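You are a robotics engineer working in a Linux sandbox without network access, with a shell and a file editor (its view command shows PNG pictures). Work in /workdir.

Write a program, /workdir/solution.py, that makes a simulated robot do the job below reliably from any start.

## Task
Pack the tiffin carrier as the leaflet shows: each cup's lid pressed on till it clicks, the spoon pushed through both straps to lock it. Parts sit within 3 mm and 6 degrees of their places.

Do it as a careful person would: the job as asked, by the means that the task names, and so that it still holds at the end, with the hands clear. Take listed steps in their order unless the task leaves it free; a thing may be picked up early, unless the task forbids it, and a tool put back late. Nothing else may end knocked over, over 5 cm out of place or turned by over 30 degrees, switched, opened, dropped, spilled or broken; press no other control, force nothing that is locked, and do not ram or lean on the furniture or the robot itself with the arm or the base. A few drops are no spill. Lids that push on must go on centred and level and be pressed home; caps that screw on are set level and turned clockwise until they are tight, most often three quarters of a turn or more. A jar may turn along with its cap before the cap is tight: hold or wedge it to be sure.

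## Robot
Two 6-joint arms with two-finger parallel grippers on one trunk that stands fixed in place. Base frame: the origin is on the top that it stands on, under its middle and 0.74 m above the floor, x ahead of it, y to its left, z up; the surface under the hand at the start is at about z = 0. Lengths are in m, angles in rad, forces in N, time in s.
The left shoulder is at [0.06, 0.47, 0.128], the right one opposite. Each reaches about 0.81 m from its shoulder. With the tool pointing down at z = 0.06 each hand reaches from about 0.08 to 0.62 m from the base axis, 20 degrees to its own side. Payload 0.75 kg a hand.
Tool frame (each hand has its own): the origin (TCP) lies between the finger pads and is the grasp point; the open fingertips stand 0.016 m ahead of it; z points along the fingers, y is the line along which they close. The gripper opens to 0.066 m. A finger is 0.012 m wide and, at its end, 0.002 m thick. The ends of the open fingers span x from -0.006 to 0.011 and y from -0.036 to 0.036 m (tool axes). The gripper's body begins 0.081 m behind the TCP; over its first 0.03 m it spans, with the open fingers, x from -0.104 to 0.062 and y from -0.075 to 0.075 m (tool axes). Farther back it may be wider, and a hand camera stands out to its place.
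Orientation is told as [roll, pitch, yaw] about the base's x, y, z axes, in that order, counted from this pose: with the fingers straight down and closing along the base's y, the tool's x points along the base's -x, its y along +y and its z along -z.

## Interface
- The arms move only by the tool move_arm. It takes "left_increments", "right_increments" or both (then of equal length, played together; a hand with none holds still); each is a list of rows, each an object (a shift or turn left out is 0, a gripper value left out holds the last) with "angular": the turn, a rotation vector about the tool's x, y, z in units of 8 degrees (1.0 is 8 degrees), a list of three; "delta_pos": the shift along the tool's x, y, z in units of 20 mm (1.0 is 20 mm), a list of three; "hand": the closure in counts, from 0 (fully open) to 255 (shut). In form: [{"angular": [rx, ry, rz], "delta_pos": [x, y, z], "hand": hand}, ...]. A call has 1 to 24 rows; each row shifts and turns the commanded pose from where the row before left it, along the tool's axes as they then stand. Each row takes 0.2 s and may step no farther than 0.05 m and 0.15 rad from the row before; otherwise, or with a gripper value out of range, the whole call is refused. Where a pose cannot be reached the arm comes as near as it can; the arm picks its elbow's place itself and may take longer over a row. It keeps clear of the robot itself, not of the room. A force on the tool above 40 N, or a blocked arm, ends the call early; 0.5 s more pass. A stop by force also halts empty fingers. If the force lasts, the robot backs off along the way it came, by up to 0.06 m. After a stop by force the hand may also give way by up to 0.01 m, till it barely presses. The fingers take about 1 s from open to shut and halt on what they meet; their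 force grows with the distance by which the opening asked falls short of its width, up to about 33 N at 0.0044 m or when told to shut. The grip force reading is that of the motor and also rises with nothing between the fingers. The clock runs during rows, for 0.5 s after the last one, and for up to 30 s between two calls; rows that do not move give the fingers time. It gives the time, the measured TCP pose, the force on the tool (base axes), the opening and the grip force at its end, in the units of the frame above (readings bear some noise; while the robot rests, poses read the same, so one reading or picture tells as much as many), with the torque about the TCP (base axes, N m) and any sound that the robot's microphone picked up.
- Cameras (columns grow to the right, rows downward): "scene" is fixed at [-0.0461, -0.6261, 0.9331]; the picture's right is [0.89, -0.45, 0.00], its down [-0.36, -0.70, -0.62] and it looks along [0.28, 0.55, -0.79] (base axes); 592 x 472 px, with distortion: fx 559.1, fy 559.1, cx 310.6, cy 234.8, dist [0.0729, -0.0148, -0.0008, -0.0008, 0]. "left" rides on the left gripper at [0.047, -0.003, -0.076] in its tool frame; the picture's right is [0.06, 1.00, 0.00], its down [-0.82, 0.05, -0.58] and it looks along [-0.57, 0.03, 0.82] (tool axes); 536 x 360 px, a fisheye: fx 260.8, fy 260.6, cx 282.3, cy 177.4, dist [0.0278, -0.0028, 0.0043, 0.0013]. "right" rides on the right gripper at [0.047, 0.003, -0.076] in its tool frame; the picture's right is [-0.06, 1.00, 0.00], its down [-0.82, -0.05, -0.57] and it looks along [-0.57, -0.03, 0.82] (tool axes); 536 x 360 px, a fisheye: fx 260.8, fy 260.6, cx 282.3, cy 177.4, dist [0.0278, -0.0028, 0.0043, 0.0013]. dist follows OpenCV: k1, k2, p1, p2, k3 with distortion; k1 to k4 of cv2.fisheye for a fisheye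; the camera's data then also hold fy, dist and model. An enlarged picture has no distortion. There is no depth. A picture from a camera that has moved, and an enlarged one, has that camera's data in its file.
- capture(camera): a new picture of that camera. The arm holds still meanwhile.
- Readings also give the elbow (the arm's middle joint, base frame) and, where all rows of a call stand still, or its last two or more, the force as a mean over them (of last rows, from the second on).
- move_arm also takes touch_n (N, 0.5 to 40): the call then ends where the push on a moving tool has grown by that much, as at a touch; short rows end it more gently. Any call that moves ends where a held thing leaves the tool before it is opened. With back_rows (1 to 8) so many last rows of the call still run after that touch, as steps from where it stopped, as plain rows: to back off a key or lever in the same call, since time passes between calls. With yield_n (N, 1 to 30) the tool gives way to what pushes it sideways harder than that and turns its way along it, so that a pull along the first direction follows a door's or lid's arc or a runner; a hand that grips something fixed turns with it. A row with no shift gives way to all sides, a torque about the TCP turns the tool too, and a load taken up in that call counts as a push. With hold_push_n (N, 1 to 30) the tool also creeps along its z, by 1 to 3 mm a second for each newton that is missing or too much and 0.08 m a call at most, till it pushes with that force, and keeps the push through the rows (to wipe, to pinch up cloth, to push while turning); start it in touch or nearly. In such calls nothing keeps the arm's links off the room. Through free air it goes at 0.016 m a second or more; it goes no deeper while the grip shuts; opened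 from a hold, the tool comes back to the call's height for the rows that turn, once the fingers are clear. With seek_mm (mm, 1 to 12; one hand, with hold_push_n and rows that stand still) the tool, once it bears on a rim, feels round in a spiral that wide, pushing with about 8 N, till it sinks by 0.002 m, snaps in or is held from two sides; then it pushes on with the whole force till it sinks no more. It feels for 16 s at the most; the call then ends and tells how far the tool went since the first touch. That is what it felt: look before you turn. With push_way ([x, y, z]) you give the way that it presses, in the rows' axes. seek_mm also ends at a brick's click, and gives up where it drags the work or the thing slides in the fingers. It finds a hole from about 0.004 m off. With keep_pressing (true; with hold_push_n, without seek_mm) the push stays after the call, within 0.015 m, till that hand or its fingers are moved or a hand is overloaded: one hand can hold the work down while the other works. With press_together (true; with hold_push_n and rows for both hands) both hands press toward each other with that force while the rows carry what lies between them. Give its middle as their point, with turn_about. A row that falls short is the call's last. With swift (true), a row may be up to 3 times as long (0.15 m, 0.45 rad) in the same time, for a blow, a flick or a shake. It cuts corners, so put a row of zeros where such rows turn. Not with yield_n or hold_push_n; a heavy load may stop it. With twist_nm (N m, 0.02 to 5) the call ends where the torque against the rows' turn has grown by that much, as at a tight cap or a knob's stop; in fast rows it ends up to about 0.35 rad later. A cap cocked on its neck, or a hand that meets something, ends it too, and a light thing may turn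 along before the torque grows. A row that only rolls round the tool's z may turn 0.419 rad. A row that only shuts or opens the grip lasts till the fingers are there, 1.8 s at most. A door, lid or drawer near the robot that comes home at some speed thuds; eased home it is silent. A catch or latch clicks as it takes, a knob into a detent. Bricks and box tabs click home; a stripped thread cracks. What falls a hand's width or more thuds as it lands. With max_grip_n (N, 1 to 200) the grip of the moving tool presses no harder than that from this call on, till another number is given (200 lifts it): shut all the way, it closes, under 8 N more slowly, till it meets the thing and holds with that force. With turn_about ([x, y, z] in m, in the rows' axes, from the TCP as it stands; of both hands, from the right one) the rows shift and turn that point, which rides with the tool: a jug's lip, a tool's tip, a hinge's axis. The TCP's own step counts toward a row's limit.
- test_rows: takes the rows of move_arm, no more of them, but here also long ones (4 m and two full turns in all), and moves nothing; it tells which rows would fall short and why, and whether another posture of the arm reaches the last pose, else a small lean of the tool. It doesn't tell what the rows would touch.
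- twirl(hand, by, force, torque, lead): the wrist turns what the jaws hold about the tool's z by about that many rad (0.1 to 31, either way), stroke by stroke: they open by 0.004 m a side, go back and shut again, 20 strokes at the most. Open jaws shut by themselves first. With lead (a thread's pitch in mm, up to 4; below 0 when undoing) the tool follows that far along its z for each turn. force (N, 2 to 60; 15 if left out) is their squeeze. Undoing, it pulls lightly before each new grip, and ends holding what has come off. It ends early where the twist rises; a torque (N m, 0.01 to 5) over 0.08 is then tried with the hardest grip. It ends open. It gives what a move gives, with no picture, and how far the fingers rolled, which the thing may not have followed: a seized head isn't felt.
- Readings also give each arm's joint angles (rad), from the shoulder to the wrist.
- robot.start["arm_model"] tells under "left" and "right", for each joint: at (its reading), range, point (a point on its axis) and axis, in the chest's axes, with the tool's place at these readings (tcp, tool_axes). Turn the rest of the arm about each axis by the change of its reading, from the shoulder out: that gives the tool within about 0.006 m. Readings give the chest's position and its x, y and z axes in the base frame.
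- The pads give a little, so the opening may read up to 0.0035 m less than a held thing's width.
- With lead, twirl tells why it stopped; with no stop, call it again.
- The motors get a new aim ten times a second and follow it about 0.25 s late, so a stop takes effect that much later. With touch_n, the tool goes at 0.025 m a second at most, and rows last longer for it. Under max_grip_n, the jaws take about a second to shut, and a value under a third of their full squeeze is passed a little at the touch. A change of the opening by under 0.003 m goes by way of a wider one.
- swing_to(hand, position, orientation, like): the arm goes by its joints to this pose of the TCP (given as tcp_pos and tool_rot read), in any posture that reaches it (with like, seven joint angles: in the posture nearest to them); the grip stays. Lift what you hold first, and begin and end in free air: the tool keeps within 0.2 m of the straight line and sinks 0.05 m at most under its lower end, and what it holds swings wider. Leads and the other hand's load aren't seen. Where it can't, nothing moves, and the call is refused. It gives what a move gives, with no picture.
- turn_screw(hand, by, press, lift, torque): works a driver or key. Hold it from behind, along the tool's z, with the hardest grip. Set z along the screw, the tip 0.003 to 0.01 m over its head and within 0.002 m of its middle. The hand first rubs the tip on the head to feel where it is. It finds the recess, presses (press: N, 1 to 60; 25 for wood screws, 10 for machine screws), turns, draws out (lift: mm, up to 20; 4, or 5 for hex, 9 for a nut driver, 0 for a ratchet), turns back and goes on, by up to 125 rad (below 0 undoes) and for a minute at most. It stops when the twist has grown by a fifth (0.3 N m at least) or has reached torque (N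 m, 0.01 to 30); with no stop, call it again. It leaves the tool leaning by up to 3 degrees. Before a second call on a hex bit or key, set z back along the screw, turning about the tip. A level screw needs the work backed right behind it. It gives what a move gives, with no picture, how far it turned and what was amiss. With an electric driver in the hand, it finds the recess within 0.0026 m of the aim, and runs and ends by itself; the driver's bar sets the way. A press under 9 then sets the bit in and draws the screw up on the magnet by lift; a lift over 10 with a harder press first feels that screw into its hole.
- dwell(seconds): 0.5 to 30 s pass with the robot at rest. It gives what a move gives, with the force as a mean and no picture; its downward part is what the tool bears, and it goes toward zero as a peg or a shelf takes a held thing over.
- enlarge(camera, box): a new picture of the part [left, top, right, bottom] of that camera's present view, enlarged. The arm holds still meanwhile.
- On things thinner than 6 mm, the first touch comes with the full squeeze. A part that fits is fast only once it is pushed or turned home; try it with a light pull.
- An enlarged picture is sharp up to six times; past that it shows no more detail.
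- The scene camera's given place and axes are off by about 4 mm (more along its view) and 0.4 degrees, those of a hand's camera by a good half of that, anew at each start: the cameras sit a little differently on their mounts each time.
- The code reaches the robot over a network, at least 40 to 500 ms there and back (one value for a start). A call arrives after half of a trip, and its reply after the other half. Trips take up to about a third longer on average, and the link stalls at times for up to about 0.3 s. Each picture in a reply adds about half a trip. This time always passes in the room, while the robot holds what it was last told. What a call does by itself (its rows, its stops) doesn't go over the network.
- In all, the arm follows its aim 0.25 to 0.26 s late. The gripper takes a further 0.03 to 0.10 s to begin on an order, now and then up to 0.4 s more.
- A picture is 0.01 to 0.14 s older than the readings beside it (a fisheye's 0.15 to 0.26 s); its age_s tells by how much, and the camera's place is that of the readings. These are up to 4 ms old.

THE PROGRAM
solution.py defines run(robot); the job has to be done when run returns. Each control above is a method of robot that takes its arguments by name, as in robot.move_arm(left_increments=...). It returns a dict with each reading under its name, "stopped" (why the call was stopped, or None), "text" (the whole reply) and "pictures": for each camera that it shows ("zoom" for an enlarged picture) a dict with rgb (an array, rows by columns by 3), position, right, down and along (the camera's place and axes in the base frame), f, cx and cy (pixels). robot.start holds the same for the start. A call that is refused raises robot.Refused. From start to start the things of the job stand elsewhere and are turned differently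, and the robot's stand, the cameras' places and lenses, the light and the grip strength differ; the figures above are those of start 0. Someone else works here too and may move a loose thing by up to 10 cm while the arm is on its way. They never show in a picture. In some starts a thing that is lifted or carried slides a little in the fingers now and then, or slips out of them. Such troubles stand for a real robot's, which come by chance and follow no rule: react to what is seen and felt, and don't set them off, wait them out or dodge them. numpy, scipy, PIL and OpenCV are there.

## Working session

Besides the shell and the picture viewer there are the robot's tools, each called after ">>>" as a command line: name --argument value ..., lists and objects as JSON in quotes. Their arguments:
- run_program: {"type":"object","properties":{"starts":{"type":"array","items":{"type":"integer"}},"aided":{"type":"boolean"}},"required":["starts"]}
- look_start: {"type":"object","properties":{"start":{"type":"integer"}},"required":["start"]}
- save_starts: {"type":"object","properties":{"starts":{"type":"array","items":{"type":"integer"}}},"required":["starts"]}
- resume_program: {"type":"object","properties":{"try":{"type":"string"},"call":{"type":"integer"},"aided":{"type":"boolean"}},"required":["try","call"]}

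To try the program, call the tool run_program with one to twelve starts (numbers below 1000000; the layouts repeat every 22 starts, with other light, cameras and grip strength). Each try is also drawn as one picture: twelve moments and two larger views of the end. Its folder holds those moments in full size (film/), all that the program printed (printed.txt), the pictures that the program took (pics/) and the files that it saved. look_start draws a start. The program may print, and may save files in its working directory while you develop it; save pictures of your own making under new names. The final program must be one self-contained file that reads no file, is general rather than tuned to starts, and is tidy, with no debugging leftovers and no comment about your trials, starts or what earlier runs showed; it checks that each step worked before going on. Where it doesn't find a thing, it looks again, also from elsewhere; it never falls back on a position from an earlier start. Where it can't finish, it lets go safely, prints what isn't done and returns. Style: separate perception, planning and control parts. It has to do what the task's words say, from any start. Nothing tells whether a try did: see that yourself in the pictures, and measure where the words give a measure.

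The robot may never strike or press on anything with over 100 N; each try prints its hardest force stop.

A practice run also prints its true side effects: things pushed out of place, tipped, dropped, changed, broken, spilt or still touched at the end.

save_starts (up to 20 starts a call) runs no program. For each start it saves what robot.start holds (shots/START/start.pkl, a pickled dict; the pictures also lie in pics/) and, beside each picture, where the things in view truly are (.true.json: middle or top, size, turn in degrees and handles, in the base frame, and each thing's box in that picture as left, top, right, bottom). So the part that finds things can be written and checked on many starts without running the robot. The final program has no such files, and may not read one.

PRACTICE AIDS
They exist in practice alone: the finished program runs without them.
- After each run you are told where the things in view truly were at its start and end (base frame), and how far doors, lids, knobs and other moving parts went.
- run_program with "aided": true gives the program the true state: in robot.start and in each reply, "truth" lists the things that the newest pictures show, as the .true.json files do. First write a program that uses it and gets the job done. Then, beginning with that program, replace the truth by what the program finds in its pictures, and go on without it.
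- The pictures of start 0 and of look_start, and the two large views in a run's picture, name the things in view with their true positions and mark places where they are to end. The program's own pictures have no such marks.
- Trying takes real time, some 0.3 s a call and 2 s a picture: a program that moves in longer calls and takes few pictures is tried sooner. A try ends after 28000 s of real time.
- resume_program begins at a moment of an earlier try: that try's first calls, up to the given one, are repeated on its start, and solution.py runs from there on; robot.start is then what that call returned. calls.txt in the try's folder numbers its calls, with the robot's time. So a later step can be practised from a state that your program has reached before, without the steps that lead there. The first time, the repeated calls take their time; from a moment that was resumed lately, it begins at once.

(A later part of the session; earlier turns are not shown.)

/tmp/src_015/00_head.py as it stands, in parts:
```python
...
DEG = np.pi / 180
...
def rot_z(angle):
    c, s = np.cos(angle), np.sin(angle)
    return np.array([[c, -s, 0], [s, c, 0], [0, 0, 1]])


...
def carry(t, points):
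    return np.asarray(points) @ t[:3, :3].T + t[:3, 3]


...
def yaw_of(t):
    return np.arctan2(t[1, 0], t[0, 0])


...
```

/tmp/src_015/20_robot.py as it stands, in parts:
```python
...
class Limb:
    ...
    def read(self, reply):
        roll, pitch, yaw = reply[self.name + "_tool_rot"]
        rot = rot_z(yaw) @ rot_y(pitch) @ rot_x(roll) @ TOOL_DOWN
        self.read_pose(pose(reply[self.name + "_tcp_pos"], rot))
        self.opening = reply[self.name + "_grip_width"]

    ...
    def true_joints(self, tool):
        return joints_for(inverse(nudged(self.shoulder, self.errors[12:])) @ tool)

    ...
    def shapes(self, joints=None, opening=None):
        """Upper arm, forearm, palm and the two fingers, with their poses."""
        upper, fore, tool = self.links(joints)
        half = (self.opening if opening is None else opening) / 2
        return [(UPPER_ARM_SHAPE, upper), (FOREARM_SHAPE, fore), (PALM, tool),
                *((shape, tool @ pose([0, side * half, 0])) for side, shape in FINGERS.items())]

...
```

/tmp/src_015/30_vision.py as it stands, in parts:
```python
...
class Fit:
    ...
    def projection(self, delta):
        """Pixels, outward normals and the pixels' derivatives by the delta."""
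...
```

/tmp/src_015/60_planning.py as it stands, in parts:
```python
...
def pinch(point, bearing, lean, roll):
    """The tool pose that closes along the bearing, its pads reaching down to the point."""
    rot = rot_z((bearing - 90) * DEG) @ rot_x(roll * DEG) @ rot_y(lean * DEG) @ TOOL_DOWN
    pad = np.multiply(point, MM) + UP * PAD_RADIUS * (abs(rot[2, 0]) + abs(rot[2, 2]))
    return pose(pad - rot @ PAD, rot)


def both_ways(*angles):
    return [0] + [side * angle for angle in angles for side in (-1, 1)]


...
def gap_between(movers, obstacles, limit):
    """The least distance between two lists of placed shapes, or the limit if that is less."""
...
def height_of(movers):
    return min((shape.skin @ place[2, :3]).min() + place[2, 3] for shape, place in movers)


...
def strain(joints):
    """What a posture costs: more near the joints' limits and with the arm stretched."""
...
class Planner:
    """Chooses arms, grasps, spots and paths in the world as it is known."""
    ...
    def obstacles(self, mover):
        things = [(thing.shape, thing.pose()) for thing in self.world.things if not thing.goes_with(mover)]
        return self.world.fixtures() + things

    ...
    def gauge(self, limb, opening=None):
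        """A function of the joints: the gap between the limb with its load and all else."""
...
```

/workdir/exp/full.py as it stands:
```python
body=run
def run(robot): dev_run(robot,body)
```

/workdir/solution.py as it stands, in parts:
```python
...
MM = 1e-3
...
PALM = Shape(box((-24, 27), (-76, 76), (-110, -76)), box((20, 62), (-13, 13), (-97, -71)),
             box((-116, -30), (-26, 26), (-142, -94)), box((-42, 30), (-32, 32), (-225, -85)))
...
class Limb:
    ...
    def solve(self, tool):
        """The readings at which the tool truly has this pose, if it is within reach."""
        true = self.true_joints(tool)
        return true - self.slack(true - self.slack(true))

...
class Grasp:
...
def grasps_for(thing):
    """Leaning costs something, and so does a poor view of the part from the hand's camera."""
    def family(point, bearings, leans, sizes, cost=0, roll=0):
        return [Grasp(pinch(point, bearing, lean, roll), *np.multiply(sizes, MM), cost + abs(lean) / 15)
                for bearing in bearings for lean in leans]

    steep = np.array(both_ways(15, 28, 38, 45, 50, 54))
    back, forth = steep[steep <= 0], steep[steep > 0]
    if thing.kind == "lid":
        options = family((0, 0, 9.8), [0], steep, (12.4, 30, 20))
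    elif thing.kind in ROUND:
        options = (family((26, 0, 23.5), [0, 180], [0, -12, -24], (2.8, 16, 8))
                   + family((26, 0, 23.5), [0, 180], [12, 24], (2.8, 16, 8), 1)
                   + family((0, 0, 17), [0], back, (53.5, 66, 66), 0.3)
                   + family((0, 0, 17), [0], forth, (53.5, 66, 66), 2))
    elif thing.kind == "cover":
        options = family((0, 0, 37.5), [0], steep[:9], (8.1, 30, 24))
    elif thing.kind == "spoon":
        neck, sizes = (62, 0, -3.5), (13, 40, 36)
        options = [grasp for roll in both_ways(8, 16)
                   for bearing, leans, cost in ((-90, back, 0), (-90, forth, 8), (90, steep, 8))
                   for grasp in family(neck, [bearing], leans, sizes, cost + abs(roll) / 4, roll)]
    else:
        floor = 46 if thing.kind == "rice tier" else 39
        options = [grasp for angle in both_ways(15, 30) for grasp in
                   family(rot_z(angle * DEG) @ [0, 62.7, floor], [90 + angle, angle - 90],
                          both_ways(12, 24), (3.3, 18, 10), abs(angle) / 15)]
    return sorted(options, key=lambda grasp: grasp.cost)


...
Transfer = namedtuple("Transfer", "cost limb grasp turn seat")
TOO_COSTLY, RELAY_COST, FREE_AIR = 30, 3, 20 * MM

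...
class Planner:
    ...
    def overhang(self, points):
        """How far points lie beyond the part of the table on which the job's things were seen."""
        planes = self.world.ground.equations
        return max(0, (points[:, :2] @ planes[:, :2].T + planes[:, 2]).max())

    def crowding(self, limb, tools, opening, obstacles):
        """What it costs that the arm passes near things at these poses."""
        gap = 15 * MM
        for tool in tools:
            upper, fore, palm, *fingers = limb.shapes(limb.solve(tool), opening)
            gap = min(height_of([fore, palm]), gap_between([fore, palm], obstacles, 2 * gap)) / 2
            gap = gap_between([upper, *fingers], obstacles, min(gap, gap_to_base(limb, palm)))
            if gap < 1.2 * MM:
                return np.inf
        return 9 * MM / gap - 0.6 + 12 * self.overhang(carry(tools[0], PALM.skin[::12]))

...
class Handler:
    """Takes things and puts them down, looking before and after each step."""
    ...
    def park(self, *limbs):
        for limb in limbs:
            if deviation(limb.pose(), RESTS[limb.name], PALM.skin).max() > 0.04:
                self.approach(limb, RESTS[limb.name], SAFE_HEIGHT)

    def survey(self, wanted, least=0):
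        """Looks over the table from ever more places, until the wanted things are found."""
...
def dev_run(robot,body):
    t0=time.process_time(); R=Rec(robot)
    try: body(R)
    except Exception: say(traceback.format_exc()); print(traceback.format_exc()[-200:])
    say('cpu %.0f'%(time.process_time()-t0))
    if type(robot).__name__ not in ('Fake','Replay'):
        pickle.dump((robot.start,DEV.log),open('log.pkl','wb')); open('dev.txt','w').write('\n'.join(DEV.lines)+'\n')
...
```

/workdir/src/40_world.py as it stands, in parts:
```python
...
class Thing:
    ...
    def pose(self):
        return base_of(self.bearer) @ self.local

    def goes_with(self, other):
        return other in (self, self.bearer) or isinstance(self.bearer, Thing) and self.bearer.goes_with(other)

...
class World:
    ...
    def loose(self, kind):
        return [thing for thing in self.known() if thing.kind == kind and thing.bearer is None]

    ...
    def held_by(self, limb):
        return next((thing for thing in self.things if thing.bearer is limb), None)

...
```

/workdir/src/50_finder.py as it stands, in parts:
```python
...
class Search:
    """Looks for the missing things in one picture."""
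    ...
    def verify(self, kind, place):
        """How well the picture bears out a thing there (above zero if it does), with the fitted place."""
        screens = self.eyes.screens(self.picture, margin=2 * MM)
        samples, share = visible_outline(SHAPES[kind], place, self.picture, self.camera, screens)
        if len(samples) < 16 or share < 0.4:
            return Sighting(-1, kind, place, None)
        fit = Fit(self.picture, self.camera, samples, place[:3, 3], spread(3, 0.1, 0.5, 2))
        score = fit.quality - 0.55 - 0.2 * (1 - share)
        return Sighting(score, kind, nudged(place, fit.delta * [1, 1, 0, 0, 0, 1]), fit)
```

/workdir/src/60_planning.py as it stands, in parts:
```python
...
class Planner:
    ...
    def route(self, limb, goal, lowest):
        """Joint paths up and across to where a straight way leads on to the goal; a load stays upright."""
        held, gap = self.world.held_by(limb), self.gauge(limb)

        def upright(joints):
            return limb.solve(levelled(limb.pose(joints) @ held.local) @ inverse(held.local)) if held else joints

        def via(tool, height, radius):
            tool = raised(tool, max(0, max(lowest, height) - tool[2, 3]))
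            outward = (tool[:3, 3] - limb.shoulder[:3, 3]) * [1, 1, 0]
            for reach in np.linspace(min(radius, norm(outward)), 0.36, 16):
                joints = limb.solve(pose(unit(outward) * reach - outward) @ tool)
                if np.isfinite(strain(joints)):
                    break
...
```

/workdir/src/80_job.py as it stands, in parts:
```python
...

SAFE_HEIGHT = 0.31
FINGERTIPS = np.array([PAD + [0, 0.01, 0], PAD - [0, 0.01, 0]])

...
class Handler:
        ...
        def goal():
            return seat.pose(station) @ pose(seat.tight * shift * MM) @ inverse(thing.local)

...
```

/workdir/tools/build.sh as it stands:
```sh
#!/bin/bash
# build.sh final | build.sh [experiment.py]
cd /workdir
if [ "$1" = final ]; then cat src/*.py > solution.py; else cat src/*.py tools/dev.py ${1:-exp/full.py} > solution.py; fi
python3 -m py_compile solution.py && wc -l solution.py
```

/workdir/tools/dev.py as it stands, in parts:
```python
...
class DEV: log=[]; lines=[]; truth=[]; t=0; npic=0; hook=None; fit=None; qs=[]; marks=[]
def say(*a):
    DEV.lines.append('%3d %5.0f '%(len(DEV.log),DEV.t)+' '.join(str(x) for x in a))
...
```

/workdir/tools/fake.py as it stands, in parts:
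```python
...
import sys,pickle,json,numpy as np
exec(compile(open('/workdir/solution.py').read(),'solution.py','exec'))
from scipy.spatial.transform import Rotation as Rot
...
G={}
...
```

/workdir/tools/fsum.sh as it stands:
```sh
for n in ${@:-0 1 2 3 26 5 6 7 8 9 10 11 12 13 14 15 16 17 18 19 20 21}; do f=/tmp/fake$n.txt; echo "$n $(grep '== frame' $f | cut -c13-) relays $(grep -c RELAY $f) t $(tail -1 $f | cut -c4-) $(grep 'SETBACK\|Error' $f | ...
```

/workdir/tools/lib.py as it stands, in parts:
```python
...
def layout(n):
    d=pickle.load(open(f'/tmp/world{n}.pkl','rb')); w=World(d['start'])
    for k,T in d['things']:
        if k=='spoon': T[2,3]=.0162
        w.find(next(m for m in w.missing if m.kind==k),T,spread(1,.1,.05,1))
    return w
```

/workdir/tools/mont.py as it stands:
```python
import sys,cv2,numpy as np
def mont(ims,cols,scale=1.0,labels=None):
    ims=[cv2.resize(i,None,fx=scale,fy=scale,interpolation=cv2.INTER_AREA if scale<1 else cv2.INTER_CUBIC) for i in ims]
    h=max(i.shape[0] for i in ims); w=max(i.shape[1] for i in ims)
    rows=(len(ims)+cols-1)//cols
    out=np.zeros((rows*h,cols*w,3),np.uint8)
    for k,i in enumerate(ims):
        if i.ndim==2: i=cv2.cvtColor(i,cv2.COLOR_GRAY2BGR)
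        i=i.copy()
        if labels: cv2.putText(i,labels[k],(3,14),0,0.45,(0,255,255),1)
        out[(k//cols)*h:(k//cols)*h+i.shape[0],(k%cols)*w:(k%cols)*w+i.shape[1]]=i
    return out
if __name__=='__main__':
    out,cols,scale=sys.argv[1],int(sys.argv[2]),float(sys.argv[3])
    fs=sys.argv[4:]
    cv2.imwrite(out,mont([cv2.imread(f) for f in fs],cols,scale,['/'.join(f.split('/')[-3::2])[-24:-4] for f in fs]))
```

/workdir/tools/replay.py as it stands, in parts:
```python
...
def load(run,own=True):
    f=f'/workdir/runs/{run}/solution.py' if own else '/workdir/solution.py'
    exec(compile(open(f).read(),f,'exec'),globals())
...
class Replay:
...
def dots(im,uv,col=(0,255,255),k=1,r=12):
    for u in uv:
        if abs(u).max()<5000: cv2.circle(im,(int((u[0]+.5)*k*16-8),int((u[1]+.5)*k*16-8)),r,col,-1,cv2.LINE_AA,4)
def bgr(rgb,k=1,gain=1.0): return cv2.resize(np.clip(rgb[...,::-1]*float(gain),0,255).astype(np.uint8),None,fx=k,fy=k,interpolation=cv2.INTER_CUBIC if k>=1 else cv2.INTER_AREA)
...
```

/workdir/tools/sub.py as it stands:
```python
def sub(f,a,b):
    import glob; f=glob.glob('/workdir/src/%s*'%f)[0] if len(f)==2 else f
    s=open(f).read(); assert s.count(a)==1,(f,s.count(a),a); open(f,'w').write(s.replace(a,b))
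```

```bash
cd /workdir && export OMP_NUM_THREADS=1 OPENBLAS_NUM_THREADS=1 && cat > exp/p7.py <<'EOF'
exec(open('/workdir/tools/lib.py').read())
w=layout(11); P=Planner(w); t=min((t for t in w.things if t.kind=='pickle cup'),key=lambda t:-t.pose()[0,3]); obs=P.obstacles(t)
lf=w.loose('leaflet')[0]; print(t.pose()[:3,3]*1e3,lf.pose()[:3,3]*1e3,yaw_of(lf.pose())/DEG,carry(lf.pose(),[0,-.208,0])*1e3)
C=pose(t.pose()[:3,3])
for name,l in w.limbs.items():
  for label,point,bs,op in (('rim',(26,0,23.5),(0,180),.012),('side0',(0,0,17),(0,),.066),('side8',(0,8,17),(0,),.066),('side14',(0,14,18),(0,),.066)):
    out=[]
    for roll in both_ways(10,20,30,40):
        if label!='rim' and abs(roll)>20: continue
        best=(-99,)
        for b in bs:
          for lean in both_ways(30,38,45,50,54,58,62,66):
            g=pinch(point,b,lean,roll)
            for a in np.arange(0,360,4):
                tool=C@pose(rot=rot_z(a*DEG))@g; j=l.true_joints(tool)
                if np.isinf(strain(j)): continue
                s=l.shapes(j,op); gap=min(height_of(s[1:3]),gap_between(s,obs,.03))
                best=max(best,(round(gap*1e3,1),b,lean,a,round(np.arctan2(tool[1,2],tool[0,2])/DEG)))
        out.append((roll,*map(float,best)))
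    print(name,label,out)
EOF
python3 exp/p7.py
```

```text
[692.08  25.71   0.  ] [563.33 293.18   0.  ] 2.697066009206699 [573.12  85.41   0.05]
left rim [(0, 0.0, 180.0, -58.0, 236.0, -34.0), (-10, 0.0, 180.0, -58.0, 240.0, -36.0), (10, 0.0, 180.0, -54.0, 224.0, -39.0), (-20, 0.0, 180.0, -58.0, 244.0, -38.0), (20, 0.0, 180.0, -50.0, 216.0, -38.0), (-30, 0.0, 180.0, -58.0, 252.0, -35.0), (30, 0.0, 180.0, 45.0, 100.0, -17.0), (-40, 0.0, 180.0, -58.0, 248.0, -44.0), (40, 0.0, 180.0, 45.0, 112.0, -11.0)]
left side0 [(0, 0.0, 0.0, -58.0, 60.0, -30.0), (-10, 0.0, 0.0, -58.0, 68.0, -28.0), (10, 0.0, 0.0, -58.0, 56.0, -28.0), (-20, 0.0, 0.0, -58.0, 76.0, -26.0), (20, 0.0, 0.0, -58.0, 52.0, -26.0)]
left side8 [(0, 0.0, 0.0, -54.0, 64.0, -26.0), (-10, 0.0, 0.0, -54.0, 72.0, -25.0), (10, 0.0, 0.0, -54.0, 56.0, -27.0), (-20, 0.0, 0.0, -50.0, 72.0, -34.0), (20, 0.0, 0.0, -50.0, 40.0, -34.0)]
left side14 [(0, 0.0, 0.0, -50.0, 56.0, -34.0), (-10, 0.0, 0.0, -50.0, 68.0, -30.0), (10, 0.0, 0.0, -50.0, 52.0, -30.0), (-20, 0.0, 0.0, -50.0, 80.0, -26.0), (20, 0.0, 0.0, -50.0, 52.0, -22.0)]
right rim [(0, -99.0), (-10, -99.0), (10, -99.0), (-20, -99.0), (20, -99.0), (-30, -99.0), (30, -99.0), (-40, -99.0), (40, -99.0)]
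right side0 [(0, -99.0), (-10, -99.0), (10, -99.0), (-20, -99.0), (20, -99.0)]
right side8 [(0, -99.0), (-10, -99.0), (10, -99.0), (-20, -99.0), (20, -99.0)]
right side14 [(0, -99.0), (-10, -99.0), (10, -99.0), (-20, -99.0), (20, -99.0)]
```

```bash
cd /workdir && export OMP_NUM_THREADS=1 OPENBLAS_NUM_THREADS=1 && python3 - <<'EOF'
exec(open('tools/sub.py').read())
sub('60','''        options = family((0, 0, 37.5), [0], steep[:9], (8.1, 30, 24))
''','''        options = [grasp for roll in both_ways(14)
                   for grasp in family((0, 0, 37.5), [0], steep[:9], (8.1, 30, 24), abs(roll) / 5, roll)]
''')
sub('60','both_ways(8, 16)','both_ways(8, 16, 22)')
sub('60','''        return 9 * MM / gap - 0.6 + 12 * self.overhang(carry(tools[0], PALM.skin[::12]))''',
'''        digging = max(0, -height_of(limb.shapes(limb.solve(tools[0]), opening)[3:]))
        return 9 * MM / gap - 0.6 + digging / MM + 12 * self.overhang(carry(tools[0], PALM.skin[::12]))''')
sub('60','TOO_COSTLY, RELAY_COST, FREE_AIR = 30, 3','TOO_COSTLY, RELAY_COST, FREE_AIR = 36, 3')
EOF
cat > exp/sv.py <<'EOF'
def body(robot):
    H=Handler(robot); H.survey(list(H.world.missing),least=3)
    print([t.kind for t in H.world.missing],[(t.pose()[:2,3]*1e3).round() for t in H.world.loose('rack')])
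    H.park(*H.arms)
def run(robot): dev_run(robot,body)
EOF
tools/build.sh && cp solution.py /tmp/sol_fake.py && sed -i "s#open('/workdir/solution.py')#open(__import__('os').environ.get('SOL','/workdir/solution.py'))#" tools/fake.py && (SOL=/tmp/sol_fake.py python3 tools/fake.py 26 14 19 9 13 6 16 > /tmp/fake.out 2>&1 &) ; tools/build.sh exp/sv.py
```

```text
2175 solution.py
2178 solution.py
```

>>> run_program --starts '[44,45,51,57,61,62,63,64]' --aided true

```text
start 44: the program ran to its end; ended at 53 s after 26 calls; force stops 0; side effects: none; picture: runs/016_start44/film.png
truly, at the start (base frame, m): tiffin frame middle [0.367, 0.162, 0.102], turned -167.0 degrees; rice tier middle [0.141, 0.313, 0.031], turned -17.0 degrees; empty tier middle [0.326, 0.339, 0.031], turned -1.0 degrees; pickle cup middle [0.153, 0.007, 0.016], turned 91.0 degrees; pickle cup middle [0.082, -0.138, 0.016], turned -6.0 degrees; pickle cup middle [0.146, 0.118, 0.016], turned 99.0 degrees; empty tier middle [0.541, 0.535, 0.031], turned -83.0 degrees; chutney cup middle [0.437, 0.024, 0.016], turned -26.0 degrees; chutney cup middle [0.344, -0.158, 0.016], turned 4.0 degrees; chutney cup middle [0.408, -0.066, 0.016], turned -105.0 degrees; tiffin cover middle [0.317, 0.519, 0.025], turned -70.0 degrees; locking spoon middle [0.5, -0.152, 0.013], turned -90.0 degrees; cup lid middle [0.101, -0.257, 0.01], turned -63.0 degrees; cup lid middle [0.19, -0.112, 0.01], turned 3.0 degrees; cup lid middle [0.6, -0.248, 0.01], turned 70.0 degrees; cup lid middle [0.238, 0.009, 0.01], turned -177.0 degrees
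truly, at the end (base frame, m): tiffin frame middle [0.367, 0.162, 0.102], turned -167.0 degrees; rice tier middle [0.141, 0.313, 0.031], turned -17.0 degrees; empty tier middle [0.326, 0.339, 0.031], turned -1.0 degrees; pickle cup middle [0.153, 0.007, 0.016], turned 91.0 degrees; pickle cup middle [0.082, -0.138, 0.016], turned -6.0 degrees; pickle cup middle [0.146, 0.118, 0.016], turned 99.0 degrees; empty tier middle [0.541, 0.535, 0.031], turned -83.0 degrees; chutney cup middle [0.437, 0.024, 0.016], turned -26.0 degrees; chutney cup middle [0.344, -0.158, 0.016], turned 4.0 degrees; chutney cup middle [0.408, -0.066, 0.016], turned -105.0 degrees; tiffin cover middle [0.317, 0.519, 0.025], turned -70.0 degrees; locking spoon middle [0.5, -0.152, 0.013], turned -90.0 degrees; cup lid middle [0.101, -0.257, 0.01], turned -63.0 degrees; cup lid middle [0.19, -0.112, 0.01], turned 3.0 degrees; cup lid middle [0.6, -0.248, 0.01], turned 70.0 degrees; cup lid middle [0.238, 0.009, 0.01], turned -177.0 degrees
[] [array([ 213., -469.])]

start 45: the program ran to its end; ended at 47 s after 26 calls; force stops 0; side effects: none; picture: runs/016_start45/film.png
truly, at the start (base frame, m): tiffin frame middle [0.363, 0.063, 0.102], turned -93.0 degrees; rice tier middle [0.089, 0.133, 0.031], turned 179.0 degrees; empty tier middle [0.383, 0.236, 0.031], turned -92.0 degrees; pickle cup middle [0.412, -0.071, 0.016], turned 112.0 degrees; pickle cup middle [0.271, -0.094, 0.016], turned -165.0 degrees; pickle cup middle [0.643, -0.293, 0.016], turned -34.0 degrees; empty tier middle [0.629, 0.401, 0.031], turned 155.0 degrees; chutney cup middle [0.23, 0.117, 0.016], turned 173.0 degrees; chutney cup middle [0.433, -0.172, 0.016], turned -175.0 degrees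; chutney cup middle [0.516, 0.01, 0.016], turned 88.0 degrees; tiffin cover middle [0.164, 0.316, 0.025], turned 172.0 degrees; locking spoon middle [0.5, -0.252, 0.013], turned -90.0 degrees; cup lid middle [0.138, -0.23, 0.01], turned 130.0 degrees; cup lid middle [0.125, 0.011, 0.01], turned -156.0 degrees; cup lid middle [0.239, -0.248, 0.01], turned -88.0 degrees; cup lid middle [0.209, -0.374, 0.01], turned -105.0 degrees
truly, at the end (base frame, m): tiffin frame middle [0.363, 0.063, 0.102], turned -93.0 degrees; rice tier middle [0.089, 0.133, 0.031], turned 179.0 degrees; empty tier middle [0.383, 0.236, 0.031], turned -92.0 degrees; pickle cup middle [0.412, -0.071, 0.016], turned 112.0 degrees; pickle cup middle [0.271, -0.094, 0.016], turned -165.0 degrees; pickle cup middle [0.643, -0.293, 0.016], turned -34.0 degrees; empty tier middle [0.629, 0.401, 0.031], turned 155.0 degrees; chutney cup middle [0.23, 0.117, 0.016], turned 173.0 degrees; chutney cup middle [0.433, -0.172, 0.016], turned -175.0 degrees; chutney cup middle [0.516, 0.01, 0.016], turned 88.0 degrees; tiffin cover middle [0.164, 0.316, 0.025], turned 172.0 degrees; locking spoon middle [0.5, -0.252, 0.013], turned -90.0 degrees; cup lid middle [0.138, -0.23, 0.01], turned 130.0 degrees; cup lid middle [0.125, 0.011, 0.01], turned -156.0 degrees; cup lid middle [0.209, -0.374, 0.01], turned -105.0 degrees; cup lid middle [0.317, -0.298, 0.01], turned -99.0 degrees
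[] [array([ 204., -574.])]

start 51: the program ran to its end; ended at 57 s after 26 calls; force stops 0; side effects: none; picture: runs/016_start51/film.png
truly, at the start (base frame, m): tiffin frame middle [0.381, 0.107, 0.102], turned -112.0 degrees; rice tier middle [0.104, 0.302, 0.031], turned 168.0 degrees; empty tier middle [0.369, 0.338, 0.031], turned -72.0 degrees; pickle cup middle [0.199, 0.156, 0.016], turned 38.0 degrees; pickle cup middle [0.166, 0.064, 0.016], turned 95.0 degrees; pickle cup middle [0.542, 0.073, 0.016], turned 135.0 degrees; empty tier middle [0.538, 0.558, 0.031], turned -92.0 degrees; chutney cup middle [0.303, -0.158, 0.016], turned -92.0 degrees; chutney cup middle [0.089, -0.033, 0.016], turned 6.0 degrees; chutney cup middle [0.604, -0.23, 0.016], turned 118.0 degrees; tiffin cover middle [0.269, 0.555, 0.025], turned 155.0 degrees; locking spoon middle [0.521, -0.132, 0.013], turned -94.0 degrees; cup lid middle [0.191, -0.195, 0.01], turned -2.0 degrees; cup lid middle [0.401, -0.201, 0.01], turned -92.0 degrees; cup lid middle [0.444, -0.043, 0.01], turned 177.0 degrees; cup lid middle [0.376, -0.287, 0.01], turned -29.0 degrees
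truly, at the end (base frame, m): tiffin frame middle [0.381, 0.107, 0.102], turned -112.0 degrees; rice tier middle [0.104, 0.302, 0.031], turned 168.0 degrees; empty tier middle [0.369, 0.338, 0.031], turned -72.0 degrees; pickle cup middle [0.199, 0.156, 0.016], turned 38.0 degrees; pickle cup middle [0.166, 0.064, 0.016], turned 95.0 degrees; pickle cup middle [0.542, 0.073, 0.016], turned 135.0 degrees; empty tier middle [0.538, 0.558, 0.031], turned -92.0 degrees; chutney cup middle [0.303, -0.158, 0.016], turned -92.0 degrees; chutney cup middle [0.089, -0.033, 0.016], turned 6.0 degrees; chutney cup middle [0.604, -0.23, 0.016], turned 118.0 degrees; tiffin cover middle [0.269, 0.555, 0.025], turned 155.0 degrees; locking spoon middle [0.521, -0.132, 0.013], turned -94.0 degrees; cup lid middle [0.191, -0.195, 0.01], turned -2.0 degrees; cup lid middle [0.401, -0.201, 0.01], turned -92.0 degrees; cup lid middle [0.444, -0.043, 0.01], turned 177.0 degrees; cup lid middle [0.376, -0.287, 0.01], turned -29.0 degrees
[] [array([ 226., -468.])]

start 57: the program ran to its end; ended at 133 s after 61 calls; force stops 0; side effects: none; picture: runs/016_start57/film.png
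truly, at the start (base frame, m): tiffin frame middle [0.358, 0.153, 0.102], turned -99.0 degrees; rice tier middle [0.235, 0.341, 0.031], turned 158.0 degrees; empty tier middle [0.16, 0.142, 0.031], turned 74.0 degrees; pickle cup middle [0.282, -0.005, 0.016], turned -79.0 degrees; pickle cup middle [0.129, -0.021, 0.016], turned 164.0 degrees; pickle cup middle [0.533, 0.04, 0.016], turned -122.0 degrees; empty tier middle [0.464, 0.356, 0.031], turned -18.0 degrees; chutney cup middle [0.225, -0.282, 0.016], turned -154.0 degrees; chutney cup middle [0.352, -0.099, 0.016], turned 80.0 degrees; chutney cup middle [0.422, 0.009, 0.016], turned 103.0 degrees; tiffin cover middle [0.284, 0.539, 0.025], turned 15.0 degrees; locking spoon middle [0.508, -0.156, 0.013], turned -88.0 degrees; cup lid middle [0.407, -0.298, 0.01], turned -103.0 degrees; cup lid middle [0.251, -0.086, 0.01], turned 73.0 degrees; cup lid middle [0.399, -0.193, 0.01], turned -104.0 degrees; cup lid middle [0.125, -0.224, 0.01], turned 37.0 degrees
truly, at the end (base frame, m): tiffin frame middle [0.358, 0.153, 0.102], turned -99.0 degrees; rice tier middle [0.235, 0.341, 0.031], turned 158.0 degrees; empty tier middle [0.16, 0.142, 0.031], turned 74.0 degrees; pickle cup middle [0.282, -0.005, 0.016], turned -79.0 degrees; pickle cup middle [0.129, -0.021, 0.016], turned 164.0 degrees; pickle cup middle [0.533, 0.04, 0.016], turned -122.0 degrees; empty tier middle [0.464, 0.356, 0.031], turned -18.0 degrees; chutney cup middle [0.225, -0.282, 0.016], turned -154.0 degrees; chutney cup middle [0.352, -0.099, 0.016], turned 80.0 degrees; chutney cup middle [0.422, 0.009, 0.016], turned 103.0 degrees; tiffin cover middle [0.284, 0.539, 0.025], turned 15.0 degrees; locking spoon middle [0.508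, -0.156, 0.013], turned -88.0 degrees; cup lid middle [0.407, -0.298, 0.01], turned -103.0 degrees; cup lid middle [0.251, -0.086, 0.01], turned 73.0 degrees; cup lid middle [0.399, -0.193, 0.01], turned -104.0 degrees; cup lid middle [0.125, -0.224, 0.01], turned 37.0 degrees
['rack'] []

start 61: the program ran to its end; ended at 55 s after 26 calls; force stops 0; side effects: none; picture: runs/016_start61/film.png
truly, at the start (base frame, m): tiffin frame middle [0.389, 0.076, 0.102], turned -86.0 degrees; rice tier middle [0.161, 0.136, 0.031], turned -86.0 degrees; empty tier middle [0.44, 0.247, 0.031], turned -178.0 degrees; pickle cup middle [0.139, -0.083, 0.016], turned -164.0 degrees; pickle cup middle [0.123, -0.217, 0.016], turned -56.0 degrees; pickle cup middle [0.437, -0.061, 0.016], turned -97.0 degrees; empty tier middle [0.43, 0.453, 0.031], turned -143.0 degrees; chutney cup middle [0.201, 0.004, 0.016], turned 154.0 degrees; chutney cup middle [0.228, -0.113, 0.016], turned -130.0 degrees; chutney cup middle [0.588, -0.24, 0.016], turned 167.0 degrees; tiffin cover middle [0.148, 0.324, 0.025], turned 2.0 degrees; locking spoon middle [0.491, -0.267, 0.013], turned -89.0 degrees; cup lid middle [0.325, -0.106, 0.01], turned -15.0 degrees; cup lid middle [0.276, -0.211, 0.01], turned -67.0 degrees; cup lid middle [0.404, -0.207, 0.01], turned 29.0 degrees; cup lid middle [0.126, -0.347, 0.01], turned 40.0 degrees
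truly, at the end (base frame, m): tiffin frame middle [0.389, 0.076, 0.102], turned -86.0 degrees; rice tier middle [0.161, 0.136, 0.031], turned -86.0 degrees; empty tier middle [0.44, 0.247, 0.031], turned -178.0 degrees; pickle cup middle [0.139, -0.083, 0.016], turned -164.0 degrees; pickle cup middle [0.123, -0.217, 0.016], turned -56.0 degrees; pickle cup middle [0.437, -0.061, 0.016], turned -97.0 degrees; empty tier middle [0.43, 0.453, 0.031], turned -143.0 degrees; chutney cup middle [0.201, 0.004, 0.016], turned 154.0 degrees; chutney cup middle [0.228, -0.113, 0.016], turned -130.0 degrees; chutney cup middle [0.588, -0.24, 0.016], turned 167.0 degrees; tiffin cover middle [0.148, 0.324, 0.025], turned 2.0 degrees; locking spoon middle [0.491, -0.267, 0.013], turned -89.0 degrees; cup lid middle [0.325, -0.106, 0.01], turned -15.0 degrees; cup lid middle [0.276, -0.211, 0.01], turned -67.0 degrees; cup lid middle [0.404, -0.207, 0.01], turned 29.0 degrees; cup lid middle [0.126, -0.347, 0.01], turned 40.0 degrees
[] [array([ 215., -572.])]

start 62: the program ran to its end; ended at 48 s after 26 calls; force stops 0; side effects: none; picture: runs/016_start62/film.png
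truly, at the start (base frame, m): tiffin frame middle [0.351, 0.134, 0.102], turned -86.0 degrees; rice tier middle [0.171, 0.251, 0.031], turned 0.0 degrees; empty tier middle [0.43, 0.321, 0.031], turned -87.0 degrees; pickle cup middle [0.298, -0.1, 0.016], turned 115.0 degrees; pickle cup middle [0.064, -0.152, 0.016], turned 68.0 degrees; pickle cup middle [0.393, 0.015, 0.016], turned -175.0 degrees; empty tier middle [0.542, 0.544, 0.031], turned -153.0 degrees; chutney cup middle [0.19, -0.22, 0.016], turned -108.0 degrees; chutney cup middle [0.201, 0.123, 0.016], turned -133.0 degrees; chutney cup middle [0.496, -0.011, 0.016], turned 96.0 degrees; tiffin cover middle [0.224, 0.493, 0.025], turned -13.0 degrees; locking spoon middle [0.523, -0.179, 0.013], turned -89.0 degrees; cup lid middle [0.333, -0.205, 0.01], turned -99.0 degrees; cup lid middle [0.644, -0.114, 0.01], turned 137.0 degrees; cup lid middle [0.447, -0.09, 0.01], turned -91.0 degrees; cup lid middle [0.207, -0.03, 0.01], turned 62.0 degrees
truly, at the end (base frame, m): tiffin frame middle [0.351, 0.134, 0.102], turned -86.0 degrees; rice tier middle [0.171, 0.251, 0.031], turned 0.0 degrees; empty tier middle [0.43, 0.321, 0.031], turned -87.0 degrees; pickle cup middle [0.298, -0.1, 0.016], turned 115.0 degrees; pickle cup middle [0.064, -0.152, 0.016], turned 68.0 degrees; pickle cup middle [0.393, 0.015, 0.016], turned -175.0 degrees; empty tier middle [0.542, 0.544, 0.031], turned -153.0 degrees; chutney cup middle [0.19, -0.22, 0.016], turned -108.0 degrees; chutney cup middle [0.201, 0.123, 0.016], turned -133.0 degrees; chutney cup middle [0.496, -0.011, 0.016], turned 96.0 degrees; tiffin cover middle [0.224, 0.493, 0.025], turned -13.0 degrees; locking spoon middle [0.523, -0.179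, 0.013], turned -89.0 degrees; cup lid middle [0.333, -0.205, 0.01], turned -99.0 degrees; cup lid middle [0.644, -0.114, 0.01], turned 137.0 degrees; cup lid middle [0.447, -0.09, 0.01], turned -91.0 degrees; cup lid middle [0.207, -0.03, 0.01], turned 62.0 degrees
[] [array([ 220., -469.])]

start 63: the program ran to its end; ended at 55 s after 26 calls; force stops 0; side effects: none; picture: runs/016_start63/film.png
truly, at the start (base frame, m): tiffin frame middle [0.368, 0.138, 0.102], turned 63.0 degrees; rice tier middle [0.171, 0.267, 0.031], turned 5.0 degrees; empty tier middle [0.39, 0.397, 0.031], turned -5.0 degrees; pickle cup middle [0.186, 0.037, 0.016], turned 167.0 degrees; pickle cup middle [0.521, 0.062, 0.016], turned -160.0 degrees; pickle cup middle [0.175, 0.129, 0.016], turned 45.0 degrees; empty tier middle [0.514, 0.605, 0.031], turned -57.0 degrees; chutney cup middle [0.249, -0.096, 0.016], turned -90.0 degrees; chutney cup middle [0.145, -0.072, 0.016], turned -11.0 degrees; chutney cup middle [0.442, -0.031, 0.016], turned 141.0 degrees; tiffin cover middle [0.283, 0.572, 0.025], turned -18.0 degrees; locking spoon middle [0.613, -0.112, 0.013], turned -62.0 degrees; cup lid middle [0.348, -0.11, 0.01], turned 64.0 degrees; cup lid middle [0.431, -0.132, 0.01], turned 87.0 degrees; cup lid middle [0.199, -0.191, 0.01], turned 143.0 degrees; cup lid middle [0.08, -0.205, 0.01], turned -90.0 degrees
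truly, at the end (base frame, m): tiffin frame middle [0.368, 0.138, 0.102], turned 63.0 degrees; rice tier middle [0.171, 0.267, 0.031], turned 5.0 degrees; empty tier middle [0.39, 0.397, 0.031], turned -5.0 degrees; pickle cup middle [0.186, 0.037, 0.016], turned 167.0 degrees; pickle cup middle [0.521, 0.062, 0.016], turned -160.0 degrees; pickle cup middle [0.175, 0.129, 0.016], turned 45.0 degrees; empty tier middle [0.514, 0.605, 0.031], turned -57.0 degrees; chutney cup middle [0.249, -0.096, 0.016], turned -90.0 degrees; chutney cup middle [0.145, -0.072, 0.016], turned -11.0 degrees; chutney cup middle [0.442, -0.031, 0.016], turned 141.0 degrees; tiffin cover middle [0.283, 0.572, 0.025], turned -18.0 degrees; locking spoon middle [0.613, -0.112, 0.013], turned -62.0 degrees; cup lid middle [0.348, -0.11, 0.01], turned 64.0 degrees; cup lid middle [0.431, -0.132, 0.01], turned 87.0 degrees; cup lid middle [0.199, -0.191, 0.01], turned 143.0 degrees; cup lid middle [0.08, -0.205, 0.01], turned -90.0 degrees
[] [array([ 216., -469.])]

start 64: the program ran to its end; ended at 46 s after 26 calls; force stops 0; side effects: none; picture: runs/016_start64/film.png
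truly, at the start (base frame, m): tiffin frame middle [0.28, 0.153, 0.102], turned 3.0 degrees; rice tier middle [0.094, 0.282, 0.031], turned 165.0 degrees; empty tier middle [0.472, 0.217, 0.031], turned 11.0 degrees; pickle cup middle [0.234, 0.015, 0.016], turned 13.0 degrees; pickle cup middle [0.32, -0.03, 0.016], turned -103.0 degrees; pickle cup middle [0.143, 0.068, 0.016], turned 23.0 degrees; empty tier middle [0.492, 0.488, 0.031], turned -36.0 degrees; chutney cup middle [0.425, 0.007, 0.016], turned 87.0 degrees; chutney cup middle [0.385, -0.262, 0.016], turned 4.0 degrees; chutney cup middle [0.545, 0.026, 0.016], turned 80.0 degrees; tiffin cover middle [0.287, 0.476, 0.025], turned 70.0 degrees; locking spoon middle [0.502, -0.178, 0.013], turned -85.0 degrees; cup lid middle [0.654, -0.122, 0.01], turned -165.0 degrees; cup lid middle [0.313, -0.108, 0.01], turned -90.0 degrees; cup lid middle [0.399, -0.172, 0.01], turned 63.0 degrees; cup lid middle [0.191, -0.116, 0.01], turned 56.0 degrees
truly, at the end (base frame, m): tiffin frame middle [0.28, 0.153, 0.102], turned 3.0 degrees; rice tier middle [0.094, 0.282, 0.031], turned 165.0 degrees; empty tier middle [0.472, 0.217, 0.031], turned 11.0 degrees; pickle cup middle [0.234, 0.015, 0.016], turned 13.0 degrees; pickle cup middle [0.32, -0.03, 0.016], turned -103.0 degrees; pickle cup middle [0.143, 0.068, 0.016], turned 23.0 degrees; empty tier middle [0.492, 0.488, 0.031], turned -36.0 degrees; chutney cup middle [0.425, 0.007, 0.016], turned 87.0 degrees; chutney cup middle [0.385, -0.262, 0.016], turned 4.0 degrees; chutney cup middle [0.545, 0.026, 0.016], turned 80.0 degrees; tiffin cover middle [0.287, 0.476, 0.025], turned 70.0 degrees; locking spoon middle [0.502, -0.178, 0.013], turned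 -85.0 degrees; cup lid middle [0.654, -0.122, 0.01], turned -165.0 degrees; cup lid middle [0.313, -0.108, 0.01], turned -90.0 degrees; cup lid middle [0.399, -0.172, 0.01], turned 63.0 degrees; cup lid middle [0.191, -0.116, 0.01], turned 56.0 degrees
[] [array([ 213., -422.])]
```

```bash
cd /workdir && export OMP_NUM_THREADS=1 OPENBLAS_NUM_THREADS=1 && bash tools/fsum.sh 26 14 19 9 13 6 16; cat > exp/p8.py <<'EOF'
import sys
exec(open('/workdir/tools/replay.py').read()); load('016_start57',own=False)
from multiprocessing import Pool
_v=Search.verify; B={}
def v(s,kind,place):
    r=_v(s,kind,place)
    if kind=='rack' and r.score>B.get(len(DEV.log),(-9,))[0]: B[len(DEV.log)]=(r.score,r,s.picture)
    return r
Search.verify=v
def one(n):
    B.clear(); DEV.log=[]; DEV.lines=[]
    try: run(Replay(f'016_start{n}',24))
    except Halt: pass
    print(n,{k:round(float(b[0]),2) for k,b in B.items()})
    _,b,pic=B[max(B)]; im=bgr(pic.rgb,1,1.2)
    if b.fit: px=b.fit.projection(b.fit.delta)[0]; dots(im,px[b.fit.hits>0],(0,255,255),1,8); dots(im,px[b.fit.hits==0],(255,0,255),1,8)
    return im[:200,:536]
L=[44,45,51,57,61,62,63,64]
cv2.imwrite('/tmp/a.png',mont(Pool(2).map(one,L,1),2,1,[str(x) for x in L]))
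EOF
python3 exp/p8.py
```

```text
26  frame [375. 248.] 75 relays 19 t    742 cpu 35  21 there is no free way for the 
14  frame [381. 226.] 87 relays 2 t   1056 cpu 31  3 there is no free way for the 
19  frame [367. 137.] 63 relays 4 t   1179 cpu 32 
9  frame [400. 204.] -87 relays 2 t   1010 cpu 28 
13  frame [354. 150.] 80 relays 20 t    787 cpu 40  21 there is no free way for the 
6  frame [184. 151.] 79 relays 4 t   1187 cpu 47  3 there is no free way for the 
16  frame [476. 287.] -68 relays 2 t    994 cpu 26 
[] [array([ 213., -469.])]
44 {14: -0.35, 17: -0.34, 21: -0.33, 24: 0.09}
57 {14: -0.31, 17: -0.53, 21: -0.35, 24: 0.06}
[] [array([ 220., -469.])]
62 {14: -0.02, 17: -0.4, 21: -0.38, 24: 0.19}
[] [array([ 213., -422.])]
64 {14: 0.02}
[] [array([ 204., -574.])]
45 {14: -1.0, 17: -0.53, 21: -0.36, 24: 0.11}
[] [array([ 226., -468.])]
51 {14: 0.1}
[] [array([ 215., -572.])]
61 {14: -0.29, 17: -0.41, 21: -0.46, 24: 0.04}
[] [array([ 216., -469.])]
63 {14: -0.34, 17: -0.37, 21: -0.38, 24: 0.08}
```

View /tmp/a.png

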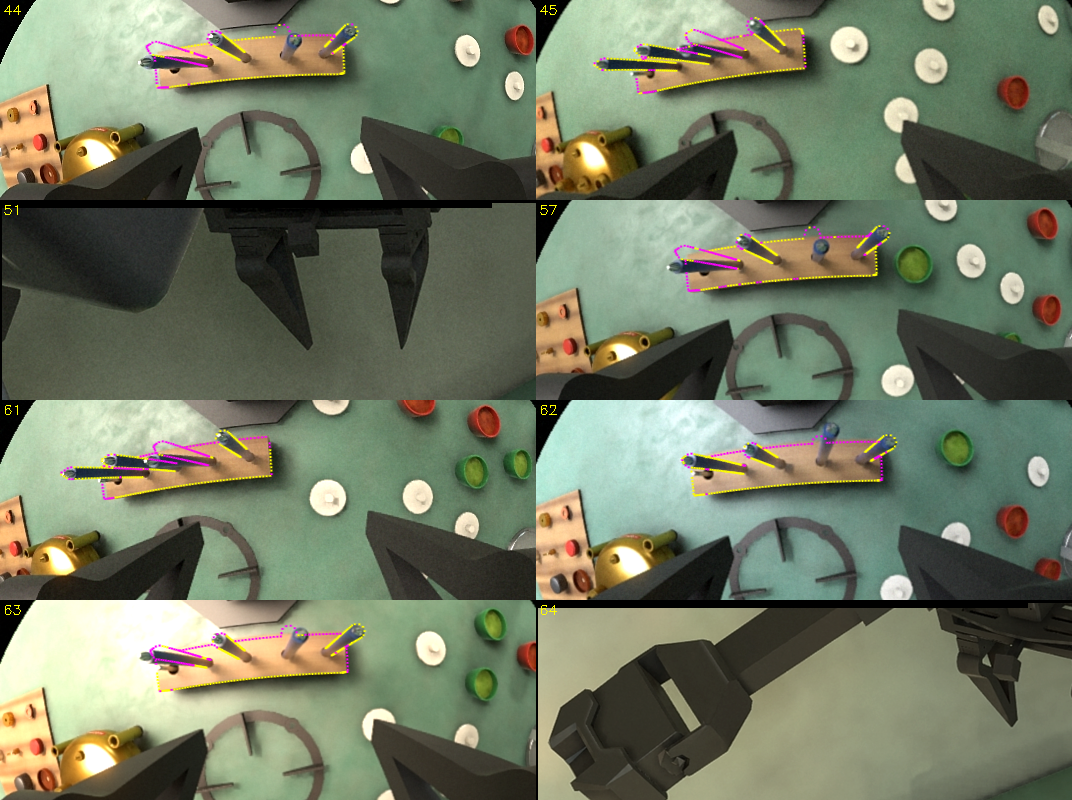

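```bash
cd /workdir && export OMP_NUM_THREADS=1 OPENBLAS_NUM_THREADS=1 && python3 - <<'EOF'
exec(open('tools/sub.py').read())
sub('50','score = fit.quality - 0.55 - 0.2 * (1 - share)','score = fit.quality - (0.43 if kind == "rack" else 0.55) - 0.2 * (1 - share)')
sub('60','''        held, gap = self.world.held_by(limb), self.gauge(limb)
''','''        held, gap = self.world.held_by(limb), self.gauge(limb)
        if self.overhang(np.array([limb.pose()[:3, 3], goal[:3, 3]])) > 0.08:
            lowest = SAFE_HEIGHT
''')
sub('60','TOO_COSTLY, RELAY_COST, FREE_AIR = 36, 3, 20 * MM','TOO_COSTLY, RELAY_COST = 36, 3\nFREE_AIR, SAFE_HEIGHT = 0.02, 0.31')
sub('80','SAFE_HEIGHT = 0.31\n','')
sub('/workdir/tools/fake.py','def one(n):','''_route=Planner.route
def route(s,limb,goal,lowest):
    try: return _route(s,limb,goal,lowest)
    except Setback:
        w=s.world; k=sum('NOWAY' in l for l in DEV.lines); say('NOWAY',limb.name,limb.pose()[:3,3]*1e3,limb.joints.round(2).tolist(),goal[:3,3]*1e3,limb.solve(goal).round(2).tolist())
        if k in (0,3): pickle.dump(dict(start=G['R'].start,things=[(t.kind,t.pose(),t.goes_with(limb)) for t in w.things],joints={h:(l.joints,l.opening) for h,l in w.limbs.items()},limb=limb.name,goal=goal,lowest=lowest,ground=w.ground.points),open(f'/tmp/noway{G["n"]}_{k}.pkl','wb'))
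        raise
Planner.route=route
def one(n):
    G['n']=n''')
EOF
tools/build.sh; python3 tools/fake.py 26 13 14 6; for n in 26 13 14 6; do grep -B1 "NOWAY" <(grep "NOWAY\|== plan" /tmp/fake$n.txt) | uniq -f2 | head -5; done
```

```text
2177 solution.py
330   746 == plan lid at [678. -51.] by right cost 10.8/3.3 w 12 lean -50 RELAY [220.  40.] cpu 1
330   746 NOWAY left [352.6 256.4 218.6] [-0.48, 0.38, 1.21, -0.34, 2.13, -0.56] [300. 470. 310.] [-0.0, -0.36, 1.66, 0.0, 1.84, -0.61]
330   746 == plan lid at [678. -51.] by right cost 10.8/3.3 w 12 lean -50 RELAY [220.  40.] cpu 1
330   746 NOWAY left [352.6 256.4 218.6] [-0.48, 0.38, 1.21, -0.34, 2.13, -0.56] [300. 470. 310.] [-0.0, -0.36, 1.66, 0.0, 1.84, -0.61]
330   746 == plan lid at [678. -51.] by right cost 10.8/3.3 w 12 lean -50 RELAY [220.  40.] cpu 1
355   793 == plan lid at [ 401. -302.] by right cost 3.7/0.0 w 12 lean 0 RELAY [180.  -0.] cpu 1
355   793 NOWAY left [325.6 156.1 222.4] [-0.66, 0.48, 1.04, -0.5, 2.08, 2.24] [300. 470. 310.] [0.0, -0.36, 1.66, -0.0, 1.84, -0.61]
355   793 == plan lid at [ 401. -302.] by right cost 3.7/0.0 w 12 lean 0 RELAY [180.  -0.] cpu 1
355   793 NOWAY left [325.6 156.1 222.4] [-0.66, 0.48, 1.04, -0.5, 2.08, 2.24] [300. 470. 310.] [0.0, -0.36, 1.66, -0.0, 1.84, -0.61]
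355   793 == plan lid at [ 401. -302.] by right cost 3.7/0.0 w 12 lean 0 RELAY [180.  -0.] cpu 1
 64   150 == plan pickle cup at [417. 102.] by left cost 4.8/1.8 w 3 lean 12 cpu 2
 74   172 NOWAY left [436.9  84.7 159.5] [-0.87, 0.81, 0.55, 0.2, 1.85, 1.27] [371.3 241.4 174.6] [-0.65, 0.24, 1.45, 0.04, 1.66, 0.18]
331   745 == plan lid at [ 432. -168.] by right cost 5.0/2.5 w 12 lean 38 cpu 0
344   778 NOWAY right [ 427.2 -160.4   63.6] [0.94, 0.68, 1.24, -0.6, 1.53, -1.04] [154.4 148.5 213.6] [1.31, 0.62, 0.85, 0.39, 1.14, 2.48]
```

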